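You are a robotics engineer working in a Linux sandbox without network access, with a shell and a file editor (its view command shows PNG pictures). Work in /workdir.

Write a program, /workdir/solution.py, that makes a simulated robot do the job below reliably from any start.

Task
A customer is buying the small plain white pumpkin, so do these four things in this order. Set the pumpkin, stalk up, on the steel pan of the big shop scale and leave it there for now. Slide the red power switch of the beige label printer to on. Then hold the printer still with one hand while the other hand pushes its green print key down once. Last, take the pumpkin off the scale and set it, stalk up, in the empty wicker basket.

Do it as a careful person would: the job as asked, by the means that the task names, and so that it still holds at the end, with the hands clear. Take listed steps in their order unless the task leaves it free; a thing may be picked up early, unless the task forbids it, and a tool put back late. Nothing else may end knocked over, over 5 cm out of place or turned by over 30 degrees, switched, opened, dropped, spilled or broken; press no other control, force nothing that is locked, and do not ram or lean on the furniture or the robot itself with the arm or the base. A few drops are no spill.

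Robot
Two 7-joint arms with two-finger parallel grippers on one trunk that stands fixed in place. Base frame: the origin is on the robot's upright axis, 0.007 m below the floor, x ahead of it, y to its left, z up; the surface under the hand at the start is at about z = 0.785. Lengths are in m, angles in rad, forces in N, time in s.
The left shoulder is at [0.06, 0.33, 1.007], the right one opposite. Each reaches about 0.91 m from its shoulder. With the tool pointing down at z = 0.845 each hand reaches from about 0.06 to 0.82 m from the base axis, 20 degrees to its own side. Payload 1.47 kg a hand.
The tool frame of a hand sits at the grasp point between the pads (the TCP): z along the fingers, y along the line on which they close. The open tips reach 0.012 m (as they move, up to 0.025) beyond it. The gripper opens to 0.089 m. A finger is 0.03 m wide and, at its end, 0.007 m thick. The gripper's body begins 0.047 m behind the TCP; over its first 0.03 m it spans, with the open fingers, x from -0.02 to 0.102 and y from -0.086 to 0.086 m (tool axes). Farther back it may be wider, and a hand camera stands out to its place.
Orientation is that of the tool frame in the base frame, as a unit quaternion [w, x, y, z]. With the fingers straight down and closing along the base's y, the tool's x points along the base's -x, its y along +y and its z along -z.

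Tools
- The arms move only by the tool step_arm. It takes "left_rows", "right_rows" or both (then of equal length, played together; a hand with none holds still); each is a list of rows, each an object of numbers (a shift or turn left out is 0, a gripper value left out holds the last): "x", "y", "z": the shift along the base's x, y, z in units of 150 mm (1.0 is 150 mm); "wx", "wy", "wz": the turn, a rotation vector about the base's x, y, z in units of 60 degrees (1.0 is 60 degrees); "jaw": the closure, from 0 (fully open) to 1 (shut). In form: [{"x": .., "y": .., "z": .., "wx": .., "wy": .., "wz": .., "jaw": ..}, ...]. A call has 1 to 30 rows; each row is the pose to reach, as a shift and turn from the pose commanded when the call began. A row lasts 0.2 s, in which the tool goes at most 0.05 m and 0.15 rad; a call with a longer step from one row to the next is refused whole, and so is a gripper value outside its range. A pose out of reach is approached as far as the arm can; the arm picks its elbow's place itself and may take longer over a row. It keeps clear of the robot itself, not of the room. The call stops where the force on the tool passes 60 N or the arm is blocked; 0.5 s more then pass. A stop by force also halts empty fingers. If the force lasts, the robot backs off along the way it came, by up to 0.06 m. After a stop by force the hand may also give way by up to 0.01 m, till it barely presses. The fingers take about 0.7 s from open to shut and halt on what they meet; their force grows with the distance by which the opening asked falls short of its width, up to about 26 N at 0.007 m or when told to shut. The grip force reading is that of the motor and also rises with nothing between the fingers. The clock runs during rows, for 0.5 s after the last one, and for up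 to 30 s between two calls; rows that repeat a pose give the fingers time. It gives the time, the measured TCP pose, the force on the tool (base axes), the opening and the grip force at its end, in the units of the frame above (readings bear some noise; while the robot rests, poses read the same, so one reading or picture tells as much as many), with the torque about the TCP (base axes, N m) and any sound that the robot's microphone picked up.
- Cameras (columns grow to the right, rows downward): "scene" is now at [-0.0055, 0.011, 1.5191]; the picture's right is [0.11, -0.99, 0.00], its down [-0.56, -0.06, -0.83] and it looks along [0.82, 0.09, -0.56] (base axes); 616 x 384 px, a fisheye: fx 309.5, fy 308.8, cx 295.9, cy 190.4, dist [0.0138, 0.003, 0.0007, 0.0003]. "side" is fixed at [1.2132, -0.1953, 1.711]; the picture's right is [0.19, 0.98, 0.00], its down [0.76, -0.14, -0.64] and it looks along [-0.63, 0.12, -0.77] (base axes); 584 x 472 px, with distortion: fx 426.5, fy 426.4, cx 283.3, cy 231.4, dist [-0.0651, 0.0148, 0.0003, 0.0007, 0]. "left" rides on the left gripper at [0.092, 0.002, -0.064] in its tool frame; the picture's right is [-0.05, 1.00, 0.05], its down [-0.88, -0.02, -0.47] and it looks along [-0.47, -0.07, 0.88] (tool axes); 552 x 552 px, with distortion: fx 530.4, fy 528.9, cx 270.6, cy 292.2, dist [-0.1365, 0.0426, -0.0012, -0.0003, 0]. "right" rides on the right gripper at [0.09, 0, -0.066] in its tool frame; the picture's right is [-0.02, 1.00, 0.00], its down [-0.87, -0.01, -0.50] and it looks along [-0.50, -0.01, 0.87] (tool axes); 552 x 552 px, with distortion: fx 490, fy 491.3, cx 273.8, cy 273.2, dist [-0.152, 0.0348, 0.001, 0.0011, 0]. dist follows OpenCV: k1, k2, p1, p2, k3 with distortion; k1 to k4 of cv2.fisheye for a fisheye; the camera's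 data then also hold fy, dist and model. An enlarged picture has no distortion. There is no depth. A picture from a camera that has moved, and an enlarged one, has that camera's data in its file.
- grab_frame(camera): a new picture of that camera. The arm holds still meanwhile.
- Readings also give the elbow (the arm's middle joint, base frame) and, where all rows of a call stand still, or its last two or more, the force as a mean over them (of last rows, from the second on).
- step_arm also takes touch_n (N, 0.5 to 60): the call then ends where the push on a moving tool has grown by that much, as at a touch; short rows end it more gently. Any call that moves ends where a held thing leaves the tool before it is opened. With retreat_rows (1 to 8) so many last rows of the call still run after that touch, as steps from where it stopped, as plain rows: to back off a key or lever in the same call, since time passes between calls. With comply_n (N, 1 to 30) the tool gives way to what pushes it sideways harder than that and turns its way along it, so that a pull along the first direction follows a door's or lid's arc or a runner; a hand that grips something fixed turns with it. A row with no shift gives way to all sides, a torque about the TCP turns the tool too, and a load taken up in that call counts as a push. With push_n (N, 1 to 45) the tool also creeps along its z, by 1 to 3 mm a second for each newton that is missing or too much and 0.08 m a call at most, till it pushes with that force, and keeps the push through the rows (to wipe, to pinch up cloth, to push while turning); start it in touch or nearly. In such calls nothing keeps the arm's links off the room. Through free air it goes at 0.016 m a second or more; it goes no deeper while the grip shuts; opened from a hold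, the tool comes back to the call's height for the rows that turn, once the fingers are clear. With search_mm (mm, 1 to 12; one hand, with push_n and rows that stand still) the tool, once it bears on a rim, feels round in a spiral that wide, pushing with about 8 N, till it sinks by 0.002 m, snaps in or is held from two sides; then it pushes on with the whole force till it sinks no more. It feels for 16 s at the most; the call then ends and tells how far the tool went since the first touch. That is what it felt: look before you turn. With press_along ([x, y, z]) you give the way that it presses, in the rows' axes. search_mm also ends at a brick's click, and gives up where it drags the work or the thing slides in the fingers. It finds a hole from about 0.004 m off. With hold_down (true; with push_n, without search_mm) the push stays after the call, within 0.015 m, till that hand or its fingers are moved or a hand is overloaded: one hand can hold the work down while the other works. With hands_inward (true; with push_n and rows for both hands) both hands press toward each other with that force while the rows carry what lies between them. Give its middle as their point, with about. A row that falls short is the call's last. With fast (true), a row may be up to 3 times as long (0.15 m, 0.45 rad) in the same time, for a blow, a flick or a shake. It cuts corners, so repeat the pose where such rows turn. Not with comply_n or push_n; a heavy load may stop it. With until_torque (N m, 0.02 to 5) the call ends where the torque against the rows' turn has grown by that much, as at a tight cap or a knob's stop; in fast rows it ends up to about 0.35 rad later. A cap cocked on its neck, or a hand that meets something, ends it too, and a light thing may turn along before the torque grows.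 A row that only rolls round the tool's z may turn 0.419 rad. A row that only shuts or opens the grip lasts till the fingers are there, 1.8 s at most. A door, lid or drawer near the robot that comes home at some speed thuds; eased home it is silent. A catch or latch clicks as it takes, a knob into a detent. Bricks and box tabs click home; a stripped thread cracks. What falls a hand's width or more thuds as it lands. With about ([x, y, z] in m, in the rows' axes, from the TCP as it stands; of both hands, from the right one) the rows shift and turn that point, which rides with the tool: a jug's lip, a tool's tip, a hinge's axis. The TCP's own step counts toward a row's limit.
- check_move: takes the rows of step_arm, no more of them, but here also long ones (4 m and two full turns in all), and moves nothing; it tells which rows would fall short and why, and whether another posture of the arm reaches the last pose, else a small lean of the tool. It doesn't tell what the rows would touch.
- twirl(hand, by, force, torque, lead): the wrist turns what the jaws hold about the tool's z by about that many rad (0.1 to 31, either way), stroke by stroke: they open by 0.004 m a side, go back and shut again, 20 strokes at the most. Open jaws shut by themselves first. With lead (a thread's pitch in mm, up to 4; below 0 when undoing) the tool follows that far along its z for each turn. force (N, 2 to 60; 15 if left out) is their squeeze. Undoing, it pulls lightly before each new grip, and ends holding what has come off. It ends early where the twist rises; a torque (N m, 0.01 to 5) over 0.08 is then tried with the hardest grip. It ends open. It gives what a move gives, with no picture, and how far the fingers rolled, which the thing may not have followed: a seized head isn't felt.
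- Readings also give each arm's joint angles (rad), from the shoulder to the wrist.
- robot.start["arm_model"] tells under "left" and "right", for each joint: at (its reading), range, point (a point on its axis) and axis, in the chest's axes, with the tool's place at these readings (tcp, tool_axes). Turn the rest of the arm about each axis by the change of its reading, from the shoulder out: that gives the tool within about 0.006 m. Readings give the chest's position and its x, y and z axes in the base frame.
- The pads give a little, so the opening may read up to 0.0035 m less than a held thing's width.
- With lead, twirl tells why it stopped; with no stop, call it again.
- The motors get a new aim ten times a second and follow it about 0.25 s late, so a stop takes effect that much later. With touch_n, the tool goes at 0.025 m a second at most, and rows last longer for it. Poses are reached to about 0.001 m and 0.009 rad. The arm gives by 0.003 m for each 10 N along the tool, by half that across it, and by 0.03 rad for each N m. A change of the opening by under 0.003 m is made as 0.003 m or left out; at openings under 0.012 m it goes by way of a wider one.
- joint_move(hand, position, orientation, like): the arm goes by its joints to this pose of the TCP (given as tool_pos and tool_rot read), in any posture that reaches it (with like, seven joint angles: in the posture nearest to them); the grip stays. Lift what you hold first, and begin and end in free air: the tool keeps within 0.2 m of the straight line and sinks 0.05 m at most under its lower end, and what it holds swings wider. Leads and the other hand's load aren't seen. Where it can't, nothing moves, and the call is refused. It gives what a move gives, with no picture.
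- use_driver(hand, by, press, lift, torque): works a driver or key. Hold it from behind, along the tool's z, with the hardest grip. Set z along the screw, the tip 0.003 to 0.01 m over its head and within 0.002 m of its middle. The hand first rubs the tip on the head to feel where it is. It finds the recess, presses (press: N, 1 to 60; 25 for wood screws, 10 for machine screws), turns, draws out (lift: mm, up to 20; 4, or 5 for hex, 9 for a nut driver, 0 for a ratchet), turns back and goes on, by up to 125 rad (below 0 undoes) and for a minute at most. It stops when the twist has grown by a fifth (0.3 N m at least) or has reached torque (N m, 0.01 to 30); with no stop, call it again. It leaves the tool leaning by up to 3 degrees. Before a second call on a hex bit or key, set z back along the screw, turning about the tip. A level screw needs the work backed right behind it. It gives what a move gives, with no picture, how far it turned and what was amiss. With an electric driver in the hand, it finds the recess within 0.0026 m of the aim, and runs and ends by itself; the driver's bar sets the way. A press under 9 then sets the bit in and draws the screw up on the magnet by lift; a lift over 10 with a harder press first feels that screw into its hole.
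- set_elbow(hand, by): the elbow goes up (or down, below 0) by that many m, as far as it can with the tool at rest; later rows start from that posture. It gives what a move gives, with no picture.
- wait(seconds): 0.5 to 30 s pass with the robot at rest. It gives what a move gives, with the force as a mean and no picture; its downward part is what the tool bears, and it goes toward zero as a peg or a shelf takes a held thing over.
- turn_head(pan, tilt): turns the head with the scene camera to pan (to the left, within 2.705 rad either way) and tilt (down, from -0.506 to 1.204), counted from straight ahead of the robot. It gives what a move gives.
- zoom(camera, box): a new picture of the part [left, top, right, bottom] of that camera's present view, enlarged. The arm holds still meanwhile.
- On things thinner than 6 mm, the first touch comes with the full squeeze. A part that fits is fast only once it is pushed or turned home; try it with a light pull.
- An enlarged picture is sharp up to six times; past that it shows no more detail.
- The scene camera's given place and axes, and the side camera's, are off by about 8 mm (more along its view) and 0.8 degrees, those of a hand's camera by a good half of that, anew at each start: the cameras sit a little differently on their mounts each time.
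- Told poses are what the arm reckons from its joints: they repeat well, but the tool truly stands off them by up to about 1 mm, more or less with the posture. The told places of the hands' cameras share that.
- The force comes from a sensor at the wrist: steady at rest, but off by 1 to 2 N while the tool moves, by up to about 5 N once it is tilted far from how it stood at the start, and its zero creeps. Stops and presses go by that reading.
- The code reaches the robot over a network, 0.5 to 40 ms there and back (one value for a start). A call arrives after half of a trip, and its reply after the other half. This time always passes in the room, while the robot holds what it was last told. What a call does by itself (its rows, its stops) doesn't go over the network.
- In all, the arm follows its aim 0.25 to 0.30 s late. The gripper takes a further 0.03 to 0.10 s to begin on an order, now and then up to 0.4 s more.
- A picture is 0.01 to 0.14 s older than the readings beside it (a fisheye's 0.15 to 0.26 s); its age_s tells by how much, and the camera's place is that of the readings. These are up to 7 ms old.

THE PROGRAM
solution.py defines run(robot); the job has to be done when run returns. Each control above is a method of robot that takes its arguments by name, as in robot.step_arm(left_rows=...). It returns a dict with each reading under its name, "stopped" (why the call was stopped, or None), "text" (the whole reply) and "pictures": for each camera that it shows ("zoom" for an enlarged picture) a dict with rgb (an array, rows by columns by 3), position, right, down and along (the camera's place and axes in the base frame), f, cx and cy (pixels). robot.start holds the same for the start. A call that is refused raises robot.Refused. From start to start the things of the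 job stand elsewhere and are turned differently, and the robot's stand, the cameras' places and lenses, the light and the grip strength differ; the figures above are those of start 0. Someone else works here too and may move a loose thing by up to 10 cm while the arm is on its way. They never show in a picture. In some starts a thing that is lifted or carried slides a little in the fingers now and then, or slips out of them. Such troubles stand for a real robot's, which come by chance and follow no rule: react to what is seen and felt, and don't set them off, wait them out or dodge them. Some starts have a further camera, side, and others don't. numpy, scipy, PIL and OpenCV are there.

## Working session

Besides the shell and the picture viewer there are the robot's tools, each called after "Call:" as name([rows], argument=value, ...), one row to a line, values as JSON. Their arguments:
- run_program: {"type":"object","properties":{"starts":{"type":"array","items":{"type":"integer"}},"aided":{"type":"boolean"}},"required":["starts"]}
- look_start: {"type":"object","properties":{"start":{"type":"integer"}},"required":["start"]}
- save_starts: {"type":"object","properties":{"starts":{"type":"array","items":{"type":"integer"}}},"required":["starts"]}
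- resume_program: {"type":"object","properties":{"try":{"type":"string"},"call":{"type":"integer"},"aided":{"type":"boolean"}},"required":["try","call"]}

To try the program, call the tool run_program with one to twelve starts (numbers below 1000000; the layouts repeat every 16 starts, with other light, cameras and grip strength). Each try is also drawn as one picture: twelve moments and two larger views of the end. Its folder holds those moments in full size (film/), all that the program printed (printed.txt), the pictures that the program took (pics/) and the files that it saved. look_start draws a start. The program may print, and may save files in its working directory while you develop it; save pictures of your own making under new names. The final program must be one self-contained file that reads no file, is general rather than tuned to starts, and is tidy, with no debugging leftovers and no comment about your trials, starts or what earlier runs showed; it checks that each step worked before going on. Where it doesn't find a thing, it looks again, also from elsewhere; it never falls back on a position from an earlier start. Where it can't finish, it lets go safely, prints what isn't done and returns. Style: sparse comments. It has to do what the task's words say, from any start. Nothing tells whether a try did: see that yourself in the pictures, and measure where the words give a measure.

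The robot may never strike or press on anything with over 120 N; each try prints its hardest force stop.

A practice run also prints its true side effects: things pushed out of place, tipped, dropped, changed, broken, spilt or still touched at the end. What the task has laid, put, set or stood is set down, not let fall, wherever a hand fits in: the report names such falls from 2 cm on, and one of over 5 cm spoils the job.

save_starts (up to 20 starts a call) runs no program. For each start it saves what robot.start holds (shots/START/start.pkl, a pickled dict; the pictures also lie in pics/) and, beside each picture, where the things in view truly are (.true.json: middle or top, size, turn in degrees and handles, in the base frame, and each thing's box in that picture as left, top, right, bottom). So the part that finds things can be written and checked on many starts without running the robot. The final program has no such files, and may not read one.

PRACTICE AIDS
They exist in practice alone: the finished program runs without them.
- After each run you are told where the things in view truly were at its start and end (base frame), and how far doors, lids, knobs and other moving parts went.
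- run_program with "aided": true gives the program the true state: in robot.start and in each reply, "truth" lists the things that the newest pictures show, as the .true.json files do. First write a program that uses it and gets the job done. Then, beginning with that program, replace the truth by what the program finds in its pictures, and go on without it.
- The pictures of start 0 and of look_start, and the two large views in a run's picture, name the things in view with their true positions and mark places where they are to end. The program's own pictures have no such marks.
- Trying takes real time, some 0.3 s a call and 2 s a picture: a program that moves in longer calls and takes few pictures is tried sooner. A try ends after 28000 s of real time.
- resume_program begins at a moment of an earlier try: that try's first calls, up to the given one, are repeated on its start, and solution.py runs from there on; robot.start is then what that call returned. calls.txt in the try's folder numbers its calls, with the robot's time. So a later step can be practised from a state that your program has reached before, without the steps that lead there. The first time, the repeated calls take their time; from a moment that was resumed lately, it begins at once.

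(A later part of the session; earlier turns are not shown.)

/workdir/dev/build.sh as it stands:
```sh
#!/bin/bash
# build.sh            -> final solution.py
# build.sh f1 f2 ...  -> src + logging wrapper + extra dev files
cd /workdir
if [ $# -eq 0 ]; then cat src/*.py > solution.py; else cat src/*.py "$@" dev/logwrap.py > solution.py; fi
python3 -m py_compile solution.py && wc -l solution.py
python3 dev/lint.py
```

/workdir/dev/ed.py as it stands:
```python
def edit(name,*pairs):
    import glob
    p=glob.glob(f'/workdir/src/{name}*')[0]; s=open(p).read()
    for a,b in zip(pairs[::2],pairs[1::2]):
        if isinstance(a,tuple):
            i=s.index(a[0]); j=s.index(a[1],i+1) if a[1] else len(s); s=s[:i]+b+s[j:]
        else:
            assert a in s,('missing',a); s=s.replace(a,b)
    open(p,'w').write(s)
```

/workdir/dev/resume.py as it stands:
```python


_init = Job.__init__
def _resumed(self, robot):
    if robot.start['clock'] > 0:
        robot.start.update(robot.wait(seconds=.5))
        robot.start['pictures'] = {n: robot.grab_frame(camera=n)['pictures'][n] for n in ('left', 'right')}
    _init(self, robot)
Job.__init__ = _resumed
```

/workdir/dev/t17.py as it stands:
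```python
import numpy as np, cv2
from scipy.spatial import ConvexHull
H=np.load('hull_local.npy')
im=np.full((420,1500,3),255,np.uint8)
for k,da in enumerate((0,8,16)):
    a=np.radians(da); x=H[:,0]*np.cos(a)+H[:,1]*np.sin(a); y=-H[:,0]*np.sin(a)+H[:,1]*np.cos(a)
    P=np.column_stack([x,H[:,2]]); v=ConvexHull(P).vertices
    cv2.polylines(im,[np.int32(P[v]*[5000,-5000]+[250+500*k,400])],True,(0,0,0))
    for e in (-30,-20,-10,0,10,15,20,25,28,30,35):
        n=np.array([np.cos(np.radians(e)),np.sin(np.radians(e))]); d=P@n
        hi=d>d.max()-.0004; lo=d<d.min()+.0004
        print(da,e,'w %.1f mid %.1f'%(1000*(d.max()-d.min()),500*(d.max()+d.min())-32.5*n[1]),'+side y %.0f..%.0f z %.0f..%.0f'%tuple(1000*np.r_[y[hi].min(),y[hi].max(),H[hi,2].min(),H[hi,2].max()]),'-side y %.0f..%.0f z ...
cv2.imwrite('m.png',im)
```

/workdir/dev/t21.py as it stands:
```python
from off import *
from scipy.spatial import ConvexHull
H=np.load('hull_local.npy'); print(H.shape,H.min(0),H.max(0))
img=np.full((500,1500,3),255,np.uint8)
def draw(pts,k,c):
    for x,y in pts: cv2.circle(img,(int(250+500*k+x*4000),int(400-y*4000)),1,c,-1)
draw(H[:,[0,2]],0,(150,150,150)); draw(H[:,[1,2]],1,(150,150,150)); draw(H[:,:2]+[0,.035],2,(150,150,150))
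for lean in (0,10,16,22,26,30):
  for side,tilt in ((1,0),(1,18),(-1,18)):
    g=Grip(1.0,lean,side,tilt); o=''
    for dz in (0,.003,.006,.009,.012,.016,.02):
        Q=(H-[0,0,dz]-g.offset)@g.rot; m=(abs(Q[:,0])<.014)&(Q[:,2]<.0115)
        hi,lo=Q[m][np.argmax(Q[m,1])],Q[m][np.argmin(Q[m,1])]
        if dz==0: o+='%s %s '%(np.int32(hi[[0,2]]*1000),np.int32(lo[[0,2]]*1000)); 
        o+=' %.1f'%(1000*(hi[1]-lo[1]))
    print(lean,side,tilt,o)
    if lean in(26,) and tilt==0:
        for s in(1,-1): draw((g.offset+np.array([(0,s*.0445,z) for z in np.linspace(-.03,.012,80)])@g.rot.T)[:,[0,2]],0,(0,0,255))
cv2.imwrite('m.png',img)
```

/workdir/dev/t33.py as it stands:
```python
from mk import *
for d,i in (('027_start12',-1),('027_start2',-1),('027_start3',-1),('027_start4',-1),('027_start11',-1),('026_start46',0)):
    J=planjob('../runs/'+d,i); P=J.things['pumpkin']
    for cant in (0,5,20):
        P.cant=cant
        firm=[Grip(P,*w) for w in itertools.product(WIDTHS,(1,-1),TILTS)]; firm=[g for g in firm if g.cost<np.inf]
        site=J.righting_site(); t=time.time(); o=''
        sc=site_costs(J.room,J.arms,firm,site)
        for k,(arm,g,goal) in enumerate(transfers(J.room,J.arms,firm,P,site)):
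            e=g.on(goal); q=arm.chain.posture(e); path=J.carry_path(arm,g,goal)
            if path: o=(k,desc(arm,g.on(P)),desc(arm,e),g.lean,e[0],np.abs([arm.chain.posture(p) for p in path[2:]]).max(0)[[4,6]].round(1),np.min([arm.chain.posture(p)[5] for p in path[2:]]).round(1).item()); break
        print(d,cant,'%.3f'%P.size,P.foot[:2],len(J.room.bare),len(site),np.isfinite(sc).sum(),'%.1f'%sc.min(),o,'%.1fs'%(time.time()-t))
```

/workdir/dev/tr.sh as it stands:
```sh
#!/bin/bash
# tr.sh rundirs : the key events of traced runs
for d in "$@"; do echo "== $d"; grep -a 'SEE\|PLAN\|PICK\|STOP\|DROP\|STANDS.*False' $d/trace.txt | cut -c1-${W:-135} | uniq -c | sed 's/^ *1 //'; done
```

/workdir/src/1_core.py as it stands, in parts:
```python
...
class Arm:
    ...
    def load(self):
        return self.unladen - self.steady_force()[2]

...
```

```bash
cd /workdir/dev && python3 - <<'E'
from ed import edit
edit('4','lift, margin = .035, .03','lift, margin, climb = .035, .03, .4','lift, margin = .004, 0','lift, margin, climb = .004, 0, .015')
E
python3 t33.py | sed 's/array//g'; cd ..; grep " 276.5 " runs/027_start4/calls.txt; grep " 171.5 " runs/027_start12/calls.txt; grep -a -B1 DROP runs/027_start2/trace.txt | cut -c1-70 | tail -2; dev/build.sh dev/trace.py dev/resume.py
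```

```text
027_start12 0 0.951 [ 0.4417 -0.2083] 33 366 743 2.2 (1, 'r tilt33 roll-1.1 sp0.204', 'r tilt77 roll 2.4 sp0.180', -20, ([ 0.397 , -0.3482,  0.7516]), ([1.9, 2.8]), -0.7) 2.4s
027_start12 5 0.951 [ 0.4417 -0.2083] 33 366 705 2.2 (1, 'r tilt33 roll-1.1 sp0.204', 'r tilt77 roll 2.4 sp0.180', -25, ([ 0.397 , -0.3482,  0.7516]), ([1.9, 2.8]), -0.7) 2.3s
027_start12 20 0.951 [ 0.4417 -0.2083] 33 366 605 2.2 (1, 'r tilt33 roll-1.1 sp0.204', 'r tilt77 roll 2.4 sp0.180', -40, ([ 0.397 , -0.3482,  0.7516]), ([1.9, 2.8]), -0.7) 2.1s
027_start2 0 0.949 [ 0.4506 -0.0727] 48 303 289 2.8 (2, 'r tilt29 roll 1.4 sp0.205', 'r tilt77 roll-2.5 sp0.243', 10, ([ 0.3247, -0.3973,  0.7665]), ([1.2, 2.9]), 0.3) 2.3s
027_start2 5 0.949 [ 0.4506 -0.0727] 48 303 271 2.8 (2, 'r tilt29 roll 1.4 sp0.205', 'r tilt77 roll-2.5 sp0.243', 5, ([ 0.3247, -0.3973,  0.7665]), ([1.2, 2.9]), 0.3) 2.2s
027_start2 20 0.949 [ 0.4506 -0.0727] 48 303 202 2.8 (1, 'r tilt29 roll 1.4 sp0.205', 'r tilt77 roll-2.5 sp0.243', -10, ([ 0.3247, -0.3973,  0.7665]), ([1.2, 2.9]), 0.3) 1.8s
027_start3 0 0.941 [0.7703 0.12  ] 56 288 291 3.6 (1, 'l tilt37 roll-1.6 sp0.084', 'l tilt74 roll-1.3 sp0.058', 26, ([0.7792, 0.2638, 0.754 ]), ([1.5, 2.1]), 0.5) 1.5s
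027_start3 5 0.941 [0.7703 0.12  ] 56 288 269 3.6 (1, 'l tilt37 roll-1.7 sp0.087', 'l tilt74 roll-1.1 sp0.079', 21, ([0.7915, 0.2123, 0.7538]), ([1.8, 2.2]), 0.5) 1.8s
027_start3 20 0.941 [0.7703 0.12  ] 56 288 201 3.6 (1, 'l tilt37 roll-1.8 sp0.092', 'l tilt76 roll-1.3 sp0.066', 6, ([0.7798, 0.2638, 0.7534]), ([1.6, 2.3]), 0.4) 1.5s
027_start4 0 0.922 [ 0.5302 -0.0688] 20 275 905 2.0 (3, 'r tilt29 roll 2.5 sp0.282', 'r tilt77 roll-1.7 sp0.221', -10, ([ 0.4837, -0.0617,  0.7547]), ([1.4, 2.8]), -0.1) 2.4s
027_start4 5 0.922 [ 0.5302 -0.0688] 20 275 853 2.0 (3, 'r tilt29 roll 2.5 sp0.282', 'r tilt77 roll-1.7 sp0.221', -15, ([ 0.4837, -0.0617,  0.7547]), ([1.4, 2.8]), -0.1) 2.5s
027_start4 20 0.922 [ 0.5302 -0.0688] 20 275 722 2.0 (3, 'r tilt29 roll 2.5 sp0.282', 'r tilt77 roll-1.7 sp0.221', -30, ([ 0.4837, -0.0617,  0.7547]), ([1.4, 2.8]), -0.1) 2.2s
027_start11 0 0.971 [ 0.5331 -0.0815] 60 234 411 2.0 (0, 'r tilt29 roll 1.9 sp0.264', 'r tilt77 roll-1.8 sp0.234', -10, ([ 0.4835, -0.1054,  0.7885]), ([1.3, 2.8]), 0.5) 1.8s
027_start11 5 0.971 [ 0.5331 -0.0815] 60 234 373 2.0 (0, 'r tilt29 roll 1.9 sp0.264', 'r tilt77 roll-1.8 sp0.234', -15, ([ 0.4835, -0.1054,  0.7885]), ([1.3, 2.8]), 0.5) 1.8s
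027_start11 20 0.971 [ 0.5331 -0.0815] 60 234 304 2.0 (0, 'r tilt29 roll 1.9 sp0.264', 'r tilt77 roll-1.8 sp0.234', -30, ([ 0.4835, -0.1054,  0.7885]), ([1.3, 2.8]), 0.5) 1.7s
026_start46 0 1.029 [ 0.4241 -0.1149] 46 274 262 3.5 (0, 'r tilt40 roll-1.0 sp0.128', 'r tilt76 roll 2.0 sp0.267', -30, ([ 0.4522, -0.4034,  0.8289]), ([1.1, 2.6]), 0.8) 1.4s
026_start46 5 1.029 [ 0.4241 -0.1149] 46 274 250 5.9 (0, 'r tilt40 roll-1.0 sp0.128', 'r tilt76 roll 2.0 sp0.267', -35, ([ 0.4522, -0.4034,  0.8289]), ([1.1, 2.6]), 0.8) 1.5s
026_start46 20 1.029 [ 0.4241 -0.1149] 46 274 185 3.1 (0, 'r tilt33 roll-1.0 sp0.167', 'r tilt77 roll 2.2 sp0.211', -40, ([ 0.4529, -0.3635,  0.8308]), ([0.9, 2.6]), 0.5) 1.6s
173 276.5 s step_arm
101 171.5 s step_arm
 840.1 r follow_route<park 1  p [ 0.3201 -0.6796  1.1431] F [-0.5 -0.5
DROP [0.5182 0.0463 0.1661] ([0.491, 0.041], 0.03, 7)
1508 solution.py
```

Call:
resume_program(try="027_start12", call=101)

```text
start 12: the program ran to its end; ended at 3698 s after 1282 calls; force stops 0; side effects: white tipped; seed tub was pushed out of place; seed tub/cap was dropped, not set down; picture: runs/028_start12/film.png
truly, at the start (base frame, m): white pumpkin middle [0.497, -0.185, 0.74], turned -99.0 degrees; shop scale pan top [0.833, -0.112, 0.809], turned -84.0 degrees; power switch of the label printer middle [0.298, 0.005, 0.79], slid to 0.0 (shut 0.0, open 0.015); label printer middle [0.355, -0.01, 0.746], turned -60.0 degrees; print key middle [0.333, -0.056, 0.789], slid to -0.0 (shut 0.0, open 0.004); basket top [0.349, 0.305, 0.718], turned -84.0 degrees; lid of the label printer middle [0.398, 0.014, 0.785], turned to -0.0 degrees (shut 0.0, open 105.0); rubber stamp middle [0.528, 0.212, 0.747], turned -19.0 degrees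; wicker basket middle [0.349, 0.305, 0.767], turned -84.0 degrees; ink pad middle [0.588, 0.114, 0.717], turned -116.0 degrees; sponge middle [0.637, 0.319, 0.726]; order card middle [0.563, -0.018, 0.711], turned -95.0 degrees; lid of the ink pad middle [0.65, 0.084, 0.712], turned to 180.0 degrees (shut 0.0, open 180.0); enamel mug middle [0.581, 0.436, 0.748], turned 17.0 degrees; full label roll middle [0.725, 0.152, 0.739], turned -87.0 degrees
truly, at the end (base frame, m): white pumpkin middle [0.534, -0.578, 0.749], turned -65.0 degrees; shop scale pan top [0.833, -0.112, 0.809], turned -84.0 degrees; power switch of the label printer middle [0.298, 0.005, 0.79], slid to 0.0 (shut 0.0, open 0.015); label printer middle [0.355, -0.01, 0.746], turned -60.0 degrees; print key middle [0.333, -0.056, 0.789], slid to -0.0 (shut 0.0, open 0.004); basket top [0.349, 0.305, 0.718], turned -84.0 degrees
truly, parts that move: power switch of the label printer slides from 0 (shut) to 15 (open) mm: 0 at the start, 0 to 0 on the way, 0 at the end; print key slides from 0 (shut) to 4 (open) mm: -0 at the start, -0 to -0 on the way, -0 at the end; lid of the label printer turns from 0 (shut) to 105 (open) degrees: -0 at the start, -0 to -0 on the way, -0 at the end; lid of the ink pad turns from 0 (shut) to 180 (open) degrees: 180 at the start, 180 to 180 on the way, 180 at the end; shop scale tare button slides from 0 (shut) to 2 (open) mm: -0 at the start, -0 to -0 on the way, -0 at the end; seed scale tare button slides from 0 (shut) to 2 (open) mm: -0 at the start, -0 to -0 on the way, -0 at the end
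Held up: the pumpkin is not to be found.
Held up: the pumpkin doesn't get there.
Held up: the pumpkin doesn't get there.
Held up: the pumpkin is not to be found.
Not done: setting the pumpkin on the scale, switching the printer on, pushing the print key, setting the pumpkin in the basket.
```

```bash
cd /workdir && dev/tr.sh runs/028_start12 | head -24;  n=$(grep -a -n "PICK True" runs/028_start12/trace.txt | head -1 | cut -d: -f1); sed -n "$((n)),$((n+42))p" runs/028_start12/trace.txt | cut -c1-112
```

```text
== runs/028_start12
SEE pumpkin [ 0.4419 -0.2082  0.7111] DOWN yaw -154 size 0.942 fit 0.77
PLAN right lean -20.0 tilt 33 grasp [ 0.4456 -0.2116  0.7451] side 1 to [ 0.3974 -0.3956  0.7517] EDGE top 0.854
PICK True lean -20.0 tilt 33 side 1 size 0.942 w/s 0.0876 off(tool) [-5.2 -3.8 -5.1] grip 23.2
SEE pumpkin [ 0.4064 -0.3817  0.7111] up yaw 53 size 0.925 fit 0.52
SEE pumpkin [ 0.4049 -0.3804  0.7111] DOWN yaw 14 size 0.945 fit 0.53
SEE pumpkin [ 0.406  -0.3814  0.7111] up yaw 47 size 0.928 fit 0.48
SEE pumpkin [ 0.4055 -0.3809  0.7111] DOWN yaw 9 size 0.939 fit 0.60
PLAN right lean -1.8763790709307226 tilt 29 grasp [ 0.4055 -0.3768  0.7371] side 1 to [ 0.5356 -0.5698  0.7539] EDGE top 0.789
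PICK True lean -1.8763790709307226 tilt 29 side 1 size 0.939 w/s 0.0913 off(tool) [-5.9 -2.  -9.5] grip 22.8
SEE pumpkin [ 0.5266 -0.584   0.739 ] DOWN yaw -7 size 0.939 fit 0.53
SEE pumpkin [ 0.5311 -0.5782  0.7111] DOWN yaw 93 size 0.933 fit 0.57
SEE pumpkin None
SEE pumpkin [ 0.5257 -0.5818  0.7295] DOWN yaw -30 size 0.939 fit 0.48
SEE pumpkin [ 0.5272 -0.5828  0.7307] DOWN yaw -4 size 0.939 fit 0.52
SEE pumpkin [ 0.4909 -0.5916  0.7807] up yaw 119 size 0.939 fit 0.47
SEE pumpkin [ 0.5159 -0.5858  0.7497] up yaw 119 size 0.939 fit 0.48
SEE pumpkin [ 0.5322 -0.5779  0.7111] DOWN yaw 92 size 0.928 fit 0.55
      4 SEE pumpkin None
SEE pumpkin [ 0.5122 -0.2231  0.7111] up yaw -178 size 0.941 fit 0.48
SEE pumpkin None
SEE pumpkin [ 0.2436 -0.2442  0.7846] up yaw 21 size 0.939 fit 0.47
SEE pumpkin [ 0.2349 -0.3611  0.789 ] up yaw 20 size 0.939 fit 0.48
      8 SEE pumpkin None
PICK True lean -20.0 tilt 33 side 1 size 0.942 w/s 0.0876 off(tool) [-5.2 -3.8 -5.1] grip 23.2
 304.1 r carry<bring_pumpkin 4  p [ 0.4453 -0.212   0.7799] F [ 2.  -1.5 -2.5] w 0.0825 oF [ 0. -0. -0.] j3 0.2 
 305.9 r carry<bring_pumpkin 2  p [ 0.4457 -0.2112  0.8096] F [ 2.  -1.4 -2.4] w 0.0825 oF [ 0.  0. -0.] j3 0.2 
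 311.6 r carry<bring_pumpkin 22  p [ 0.4215 -0.3049  0.8435] F [-0.7  1.1 -1.7] w 0.0825 oF [ 0. -0. -0.] j3 -0.
 316.6 r carry<bring_pumpkin 22  p [ 0.3971 -0.3959  0.7871] F [-1.8 -0.6 -2. ] w 0.0825 oF [ 1. -0.  0.] j3 -0.
 322.7 r carry<bring_pumpkin 21  p [ 0.3976 -0.3957  0.7866] F [ 2.  -3.4 -1.5] w 0.0825 oF [ 0. -0. -1.] j3 2.1
 323.4 r carry<bring_pumpkin 1 {'touch_n': 5} p [ 0.3977 -0.3955  0.786 ] F [ 1.8 -3.6 -1.4] w 0.0825 oF [ 0. -0
 324.8 r steady_force<landed 4  p [ 0.3978 -0.3955  0.786 ] F [ 1.9 -3.6 -1.4] w 0.0825 oF [-0.  0. -0.] j3 2.1 
 326.2 r steady_force<load 4  p [ 0.3978 -0.3955  0.786 ] F [ 1.9 -3.7 -1.4] w 0.0825 oF [ 0. -0. -0.] j3 2.1  
 331.1 r set_down<landed 22 {'touch_n': 2} p [ 0.3969 -0.395   0.7603] F [ 2.1 -3.6 -1.6] w 0.0825 oF [ 0. -0. -
 333.8 r set_down<landed 20 {'touch_n': 2} p [ 0.3981 -0.3959  0.7505] F [ 1.7 -3.5  1.1] w 0.0825 oF [ 0.  0. -
 334.6 r set_down<landed 1  p [ 0.3981 -0.3959  0.7505] F [ 1.6 -3.   3.6] w 0.0825 oF [ 0.  0. -0.] j3 2.2  
 335.9 r steady_force<load 4  p [ 0.3981 -0.3959  0.7505] F [ 1.3 -2.8  3.6] w 0.0825 oF [ 0. -0. -0.] j3 2.2  
 337.9 r jaw<release 2  p [ 0.3981 -0.3959  0.7506] F [ 2.  -3.4  1.1] w 0.0887 oF [ 0.  0. -0.] j3 2.2  
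 339.9 r release<carry 3  p [ 0.4012 -0.3898  0.7502] F [ 2.4 -3.1  1.1] w 0.0887 oF [ 0.  0. -0.] j3 2.2  
 341.2 r steady_force<load 4  p [ 0.4012 -0.3898  0.7502] F [ 2.  -3.2  0.7] w 0.0887 oF [ 0. -0. -0.] j3 2.2  
 342.4 r release<carry 3  p [ 0.4044 -0.3823  0.7527] F [ 2.1 -3.5  0.6] w 0.0887 oF [ 0.  0. -0.] j3 2.2  
 343.8 r steady_force<load 4  p [ 0.4044 -0.3823  0.7525] F [ 1.9 -3.4  0.7] w 0.0887 oF [ 0. -0. -0.] j3 2.2  
 344.9 r release<carry 3  p [ 0.4085 -0.3755  0.7548] F [ 2.  -3.4  0.9] w 0.0887 oF [ 0. -0. -0.] j3 2.1  
 346.3 r steady_force<load 4  p [ 0.4083 -0.3756  0.7547] F [ 1.7 -3.5  0.8] w 0.0887 oF [ 0.  0. -0.] j3 2.1  
 347.4 r release<carry 3  p [ 0.4116 -0.3684  0.7558] F [ 2.1 -3.4  0.8] w 0.0887 oF [ 0.  0. -0.] j3 2.1  
 348.8 r steady_force<load 4  p [ 0.4115 -0.3685  0.7558] F [ 2.1 -3.5  0.9] w 0.0887 oF [ 0.  0. -0.] j3 2.1  
 350.0 r release<carry 3  p [ 0.4147 -0.3618  0.7581] F [ 2.1 -3.5  0.9] w 0.0887 oF [ 0. -0. -0.] j3 2.1  
 351.3 r steady_force<load 4  p [ 0.4147 -0.3618  0.758 ] F [ 1.9 -3.6  0.9] w 0.0887 oF [ 0.  0. -0.] j3 2.1  
 352.5 r release<carry 3  p [ 0.4188 -0.3548  0.7597] F [ 1.8 -3.6  0.8] w 0.0887 oF [ 0.  0. -1.] j3 2.1  
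 353.9 r steady_force<load 4  p [ 0.4188 -0.3547  0.7597] F [ 2.1 -3.5  0.8] w 0.0887 oF [ 0. -0. -1.] j3 2.1  
 355.0 r release<carry 3  p [ 0.4217 -0.3476  0.7618] F [ 2.  -3.5  0.9] w 0.0887 oF [ 0. -0. -1.] j3 2.1  
 356.4 r steady_force<load 4  p [ 0.4216 -0.3477  0.7618] F [ 1.9 -3.7  0.8] w 0.0887 oF [ 0.  0. -1.] j3 2.1  
 357.7 r release<carry 3  p [ 0.426  -0.341   0.7639] F [ 2.1 -3.5  1.3] w 0.0887 oF [ 0. -0. -0.] j3 2.1  
 359.1 r steady_force<load 4  p [ 0.4256 -0.3409  0.7634] F [ 1.8 -3.8  0.9] w 0.0887 oF [ 0.  0. -0.] j3 2.1  
 360.2 r release<carry 3  p [ 0.429  -0.3337  0.765 ] F [ 2.1 -3.8  0.9] w 0.0887 oF [ 0.  0. -0.] j3 2.1  
 361.6 r steady_force<load 4  p [ 0.429  -0.3337  0.765 ] F [ 2.1 -3.9  0.9] w 0.0887 oF [ 0. -0. -1.] j3 2.1  
 362.8 r release<carry 3  p [ 0.433  -0.3269  0.7668] F [ 2.2 -3.5  0.9] w 0.0887 oF [ 0.  0. -0.] j3 2.1  
 364.1 r steady_force<load 4  p [ 0.4327 -0.327   0.7669] F [ 1.7 -3.6  0.9] w 0.0887 oF [ 0. -0. -0.] j3 2.1  
 366.9 r release<carry 11  p [ 0.4641 -0.2653  0.7846] F [ 2.  -3.6  0.8] w 0.0887 oF [ 0. -0. -0.] j3 2.1  
 368.0 r follow_route<park 2  p [ 0.464  -0.266   0.8242] F [ 1.9 -3.5  0.9] w 0.0887 oF [ 0. -0. -0.] j3 2.1  
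 372.8 r follow_route<park 21  p [ 0.3205 -0.6796  1.1309] F [ 0.7 -0.8 -0.5] w 0.0887 oF [ 0. -0. -1.] j3 -0.1 
 373.6 r follow_route<park 1  p [ 0.3201 -0.6796  1.1309] F [ 0.6 -1.3 -0.5] w 0.0887 oF [ 0. -0. -0.] j3 -0.1  
 377.4 r follow_route<travel 16  p [ 0.3776 -0.3464  0.8885] F [-0.7 -0.8  0.6] w 0.0887 oF [ 1. -1.  0.] j3 0.1
 378.2 r follow_route<travel 1  p [ 0.3774 -0.3466  0.8887] F [-0.9 -1.2  0.3] w 0.0887 oF [ 1. -1.  0.] j3 0.1 
SEE pumpkin [ 0.4064 -0.3817  0.7111] up yaw 53 size 0.925 fit 0.52
 397.1 r follow_route<travel 8  p [ 0.3697 -0.4105  0.8874] F [-1.5 -0.5  0.8] w 0.0887 oF [ 1. -0. -0.] j3 -0.6
 397.8 r follow_route<travel 1  p [ 0.3694 -0.4103  0.889 ] F [-1.7 -0.3  0.5] w 0.0887 oF [ 1.  0. -0.] j3 -0.6
```

View /workdir/runs/028_start12/film.png

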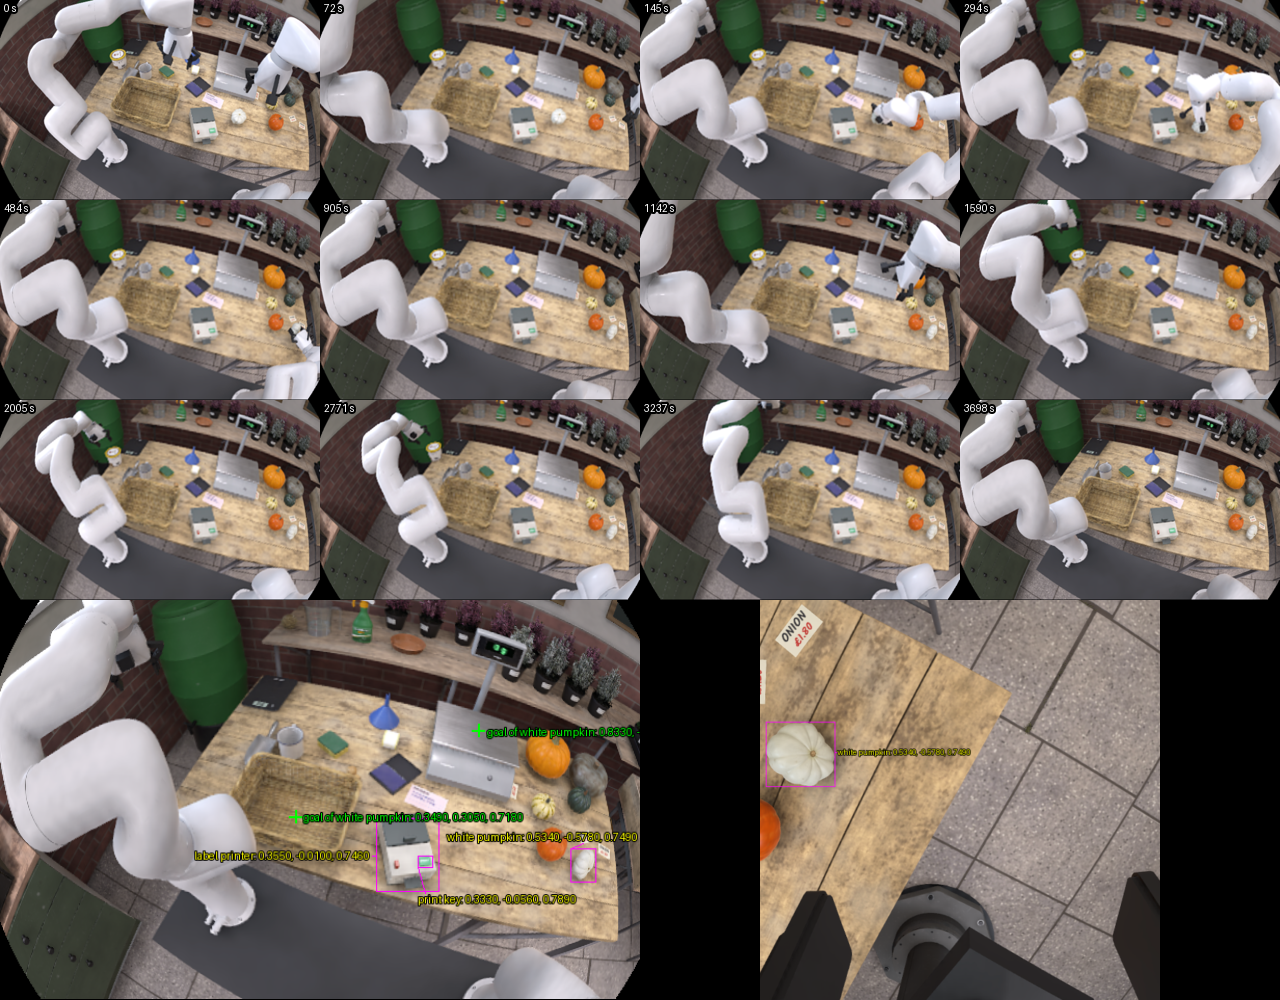

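```bash
cd /workdir && python3 - <<'E'
import pickle,cv2,numpy as np
L=pickle.load(open('runs/028_start12/log.pkl','rb'))['looks']
print([(i,r['tag'][:6],np.round(p['position'],2).tolist()) for i,(n,p,r) in enumerate(L)][16:30])
ims=[]
for i in (19,22,23,24):
    im=cv2.resize(np.uint8(L[i][1]['rgb'])[...,::-1],(360,360)) if 'pick' in L[i][2]['tag'] else np.uint8(L[i][1]['rgb'])[100:460,96:456,::-1].copy(); cv2.putText(im,f'#{i}',(3,14),0,.5,(0,0,255)); ims.append(im)
cv2.imwrite('dev/m.png',np.hstack(ims))
E
grep -a 'PLAN\|PICK\|STOP\|SURVEY' runs/028_start12/trace.txt | cut -c1-130 | uniq -c | sed -n '6,30p'
```

```text
[(16, 'search', [0.44, -0.21, 0.98]), (17, 'g/pick', [0.44, -0.08, 0.81]), (18, 'search', [0.42, -0.34, 0.98]), (19, 'search', [0.41, -0.38, 0.98]), (20, 'search', [0.42, -0.34, 1.16]), (21, 'search', [0.41, -0.38, 0.98]), (22, 'g/pick', [0.38, -0.51, 0.8]), (23, 'search', [0.49, -0.61, 0.98]), (24, 'search', [0.53, -0.58, 1.01]), (25, 'search', [0.49, -0.61, 1.16]), (26, 'search', [0.55, -0.62, 1.16]), (27, 'search', [0.53, -0.58, 1.0]), (28, 'search', [0.3, -0.62, 1.16]), (29, 'search', [0.49, -0.59, 1.05])]
      1 SURVEY counter 0.7110 scale [ 0.8349 -0.1086] 6 0.941 0.47; basket [0.348  0.3048] 6 0.918 0.43; printer [ 0.3556 -0.0109] -150 0.
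      1 PLAN left lean -13.997784785975705 tilt 10 grasp [0.5865 0.6507 0.7913] side 1 to [0.7725 0.4551 0.7313]  top 0.843
      1 PICK False lean -13.997784785975705 tilt 10 side 1 size 0.939 w/s 0.0944 off(tool) [  -1.5    1.5 -134.6] grip 0.1
      1 PLAN left lean 22.0 tilt 35 grasp [0.5843 0.6535 0.8554] side 1 to [0.7687 0.5067 0.7515] EDGE top 0.913
      1 PICK False lean 22.0 tilt 35 side 1 size 0.939 w/s 0.0944 off(tool) [  0.4  -0.1 -84.1] grip 0.1
      1 PLAN left lean -23.78660786425407 tilt 40 grasp [0.5802 0.6412 0.8103] side 1 to [0.8247 0.3621 0.7497] EDGE top 0.845
      1 PICK False lean -23.78660786425407 tilt 40 side 1 size 0.939 w/s 0.0940 off(tool) [ -5.7  -6.7 -94.1] grip 0.0
      1 PLAN left lean -19.7732953723827 tilt 40 grasp [0.5827 0.6568 0.8129] side 1 to [0.8247 0.3621 0.7497] EDGE top 0.848
      1 PICK False lean -19.7732953723827 tilt 40 side 1 size 0.939 w/s 0.0944 off(tool) [ -4.7  -6.  -94.5] grip 0.1
      1 PLAN left lean -22.203667888540956 tilt 40 grasp [0.5843 0.6756 0.8128] side 1 to [0.8247 0.3621 0.7497] EDGE top 0.848
      1 PICK False lean -22.203667888540956 tilt 40 side 1 size 0.939 w/s 0.0944 off(tool) [ -5.4  -5.6 -94.6] grip 0.1
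      1 PLAN left lean 10.0 tilt 10 grasp [0.5977 0.6986 0.792 ] side 1 to [0.7739 0.4095 0.7313]  top 0.827
      1 PICK False lean 10.0 tilt 10 side 1 size 0.939 w/s 0.0944 off(tool) [   0.    -0.3 -133.4] grip 0.1
      1 PLAN left lean 17.514601047632873 tilt 24 grasp [0.5994 0.7014 0.8044] side 1 to [0.7703 0.4118 0.7433]  top 0.839
      1 PICK False lean 17.514601047632873 tilt 24 side 1 size 0.939 w/s 0.0944 off(tool) [  -0.1    0.1 -132.6] grip 0.1
      1 PLAN left lean -43.848912775536434 tilt 40 grasp [0.5881 0.7003 0.8134] side 1 to [0.8247 0.3621 0.7497] EDGE top 0.848
      1 PICK False lean -43.848912775536434 tilt 40 side 1 size 0.939 w/s 0.0940 off(tool) [ -4.8  -4.9 -93.6] grip 0.0
      1 PLAN left lean 22.0 tilt 24 grasp [0.6144 0.7081 0.8042] side 1 to [0.7704 0.4119 0.7433]  top 0.839
      1 PICK False lean 22.0 tilt 24 side 1 size 0.939 w/s 0.0940 off(tool) [   0.3   -0.8 -130.2] grip 0.0
      1 PLAN left lean -21.473120062399133 tilt 40 grasp [0.6092 0.6976 0.8131] side 1 to [0.8247 0.3621 0.7497] EDGE top 0.904
      1 PICK False lean -21.473120062399133 tilt 40 side 1 size 0.939 w/s 0.0944 off(tool) [ -4.8  -5.5 -93.4] grip 0.0
      1 PLAN left lean -39.2356806441961 tilt 40 grasp [0.6167 0.7131 0.813 ] side 1 to [0.8247 0.3621 0.7497] EDGE top 0.858
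      1 PICK False lean -39.2356806441961 tilt 40 side 1 size 0.939 w/s 0.0940 off(tool) [ -3.6  -5.5 -92.6] grip 0.2
      1 PLAN left lean 22.0 tilt 35 grasp [0.6414 0.7278 0.8554] side 1 to [0.7687 0.5067 0.7515] EDGE top 0.940
      1 PICK False lean 22.0 tilt 35 side 1 size 0.939 w/s 0.0940 off(tool) [ -0.3  -0.1 -84.9] grip 0.1
```

View /workdir/dev/m.png

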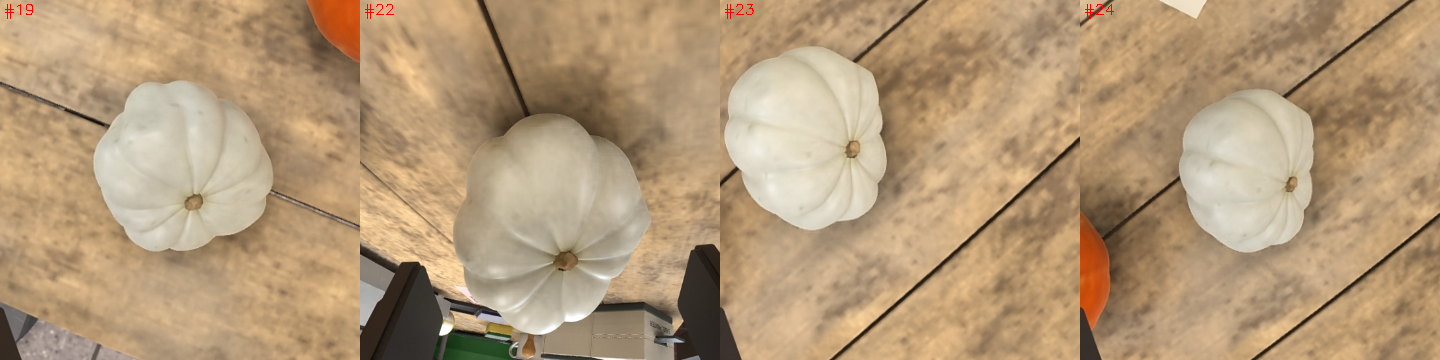

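```bash
cd /workdir/dev; mkdir -p src_028; cp ../src/*.py src_028/; ls *.py | tr '\n' ' '; grep -l "hull_down_local\|hull_local" *.py; python3 - <<'E'
import pickle,numpy as np
R=pickle.load(open('ringfix.pkl','rb')); print(type(R),len(R),R[0].keys() if hasattr(R[0],'keys') else type(R[0]))
L=pickle.load(open('../runs/023_start46/log.pkl','rb')); print(L.keys(),[(r['tag'],np.round(p['position'],2).tolist()) for n,p,r in L['looks']][15:])
E
```

```text
base.py crops.py ed.py exp_depth.py exp_drop.py exp_grip.py exp_ring.py exp_wedge.py io_.py lint.py logwrap.py mk.py mont.py off.py resume.py show.py slides.py survey_run.py t1.py t10.py t11.py t12.py t13.py t14.py t15.py t16.py t17.py t18.py t19.py t2.py t20.py t21.py t22.py t23.py t24.py t25.py t26.py t27.py t28.py t29.py t3.py t30.py t31.py t32.py t33.py t4.py t5.py t6.py t7.py t8.py t9.py tab.py trace.py t12.py
t17.py
t21.py
t24.py
t25.py
t26.py
t32.py
<class 'list'> 24 dict_keys(['position', 'right', 'down', 'along', 'f', 'cx', 'cy', 'fy', 'dist', 'model', 'age_s', 'rgb'])
dict_keys(['looks', 'start', 'mounts', 'counter']) [('survey/survey', [0.4, 0.5, 1.21]), ('run/look_down', [0.43, -0.12, 1.06]), ('run/run', [0.34, -0.32, 0.93]), ('run/run', [0.42, -0.33, 0.93]), ('run/run', [0.5, -0.32, 0.93]), ('run/run', [0.57, -0.28, 0.93]), ('run/run', [0.62, -0.22, 0.93]), ('run/run', [0.63, -0.06, 0.93]), ('run/run', [0.59, 0.02, 0.93]), ('run/run', [0.53, 0.07, 0.93]), ('run/run', [0.29, 0.05, 0.93]), ('run/run', [0.24, -0.01, 0.93]), ('run/run', [0.21, -0.09, 0.93]), ('run/run', [0.37, -0.25, 1.01]), ('run/run', [0.47, -0.26, 1.01]), ('run/run', [0.55, -0.2, 1.01]), ('run/run', [0.57, -0.1, 1.01]), ('run/run', [0.52, -0.01, 1.01]), ('run/run', [0.43, 0.03, 1.01]), ('run/run', [0.33, -0.01, 1.01]), ('run/run', [0.28, -0.1,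 1.01])]
```

```bash
cd /workdir/dev && cat t24.py | head -50; grep -n "hull_local" t12.py t17.py t21.py | cut -c1-260; sed -n 1,14p t12.py | cut -c1-220
```

```text
from off import *
import off
H=np.load('hull_local.npy'); Q=np.load('hull_down.npy'); s=1.031; z=.78936
L=pickle.load(open('../runs/023_start46/log.pkl','rb'))
V=[View(p,L['mounts'][n=='left']) for n,p,r in L['looks']]
print([ (i,round(apart(v.place,(.426,-.118)),2),round(v.place[2]-z,2)) for i,v in enumerate(V)][14:21])
A=H[(H[:,2]>.012)&(H[:,2]<.064)][::7]; tree=cKDTree(Q)
c=np.array([0,.002,.035]); best=[]
for yaw in np.arange(0,6.28,.4):
    R=yawed(yaw)@turn([0,np.pi,0]); t=np.array([.4253,-.1139,z+.032])
    for it in range(60):
        P=(A-c)*s@R.T+t; d,i=tree.query(P); m=(P[:,2]>z+.012)&(d<max(.002,np.percentile(d,85)))
        a=(A[m]-c)*s; b=Q[i[m]]; R=Rotation.align_vectors(b-b.mean(0),a-a.mean(0))[0].as_matrix(); t=b.mean(0)-R@a.mean(0)
    best.append((d[m].mean(),yaw,R,t))
best.sort(key=lambda b:b[0])
for b in best[:4]: print(b[0],b[1],np.degrees(np.arccos(b[2][2,2])),b[2][2],b[3])
_,_,R,t=best[0]
print(R); origin=t-s*R@c; print('origin',origin,(origin[2]-z)/s)
np.savez('down_pose.npz',R=R,origin=origin)
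t12.py:6:print('extent',L.min(0),L.max(0),'centroid',L.mean(0)); np.save('hull_local.npy',L)
t17.py:3:H=np.load('hull_local.npy')
t21.py:3:H=np.load('hull_local.npy'); print(H.shape,H.min(0),H.max(0))
from off import *
H=np.load('hull9.npy'); s=1.055; z=.8065
th=Thing(np.array([.409,-.144,z]),np.radians(-167+165),s); L=th.local(H)
# align to the outline model by extents
for k in (0,1): L[:,k]+= (OUTLINE[:,k].max()+OUTLINE[:,k].min())/2-(L[:,k].max()+L[:,k].min())/2
print('extent',L.min(0),L.max(0),'centroid',L.mean(0)); np.save('hull_local.npy',L)
for e in (-20,-10,0,10,15,20,25,30,35,40):
    o='e %3d '%e
    for d in (-16,-8,0,8,16,24):
        a=yawed(np.radians(d))@turn([0,-np.radians(e),0])@[1,0,0]; p=L@a
        o+=' %.1f/%4.1f'%(np.ptp(p)*1e3,((p.max()+p.min())/2-a@[0,0,.036])*1e3)
    a=yawed(np.radians(8*(e>12)))@turn([0,-np.radians(e),0])@[1,0,0]; p=L@a
    print(o,'  +',np.round(L[p>p.max()-.0008].mean(0)*1e3),' -',np.round(L[p<p.min()+.0008].mean(0)*1e3))
for t in (0,15,25,35,45):
```

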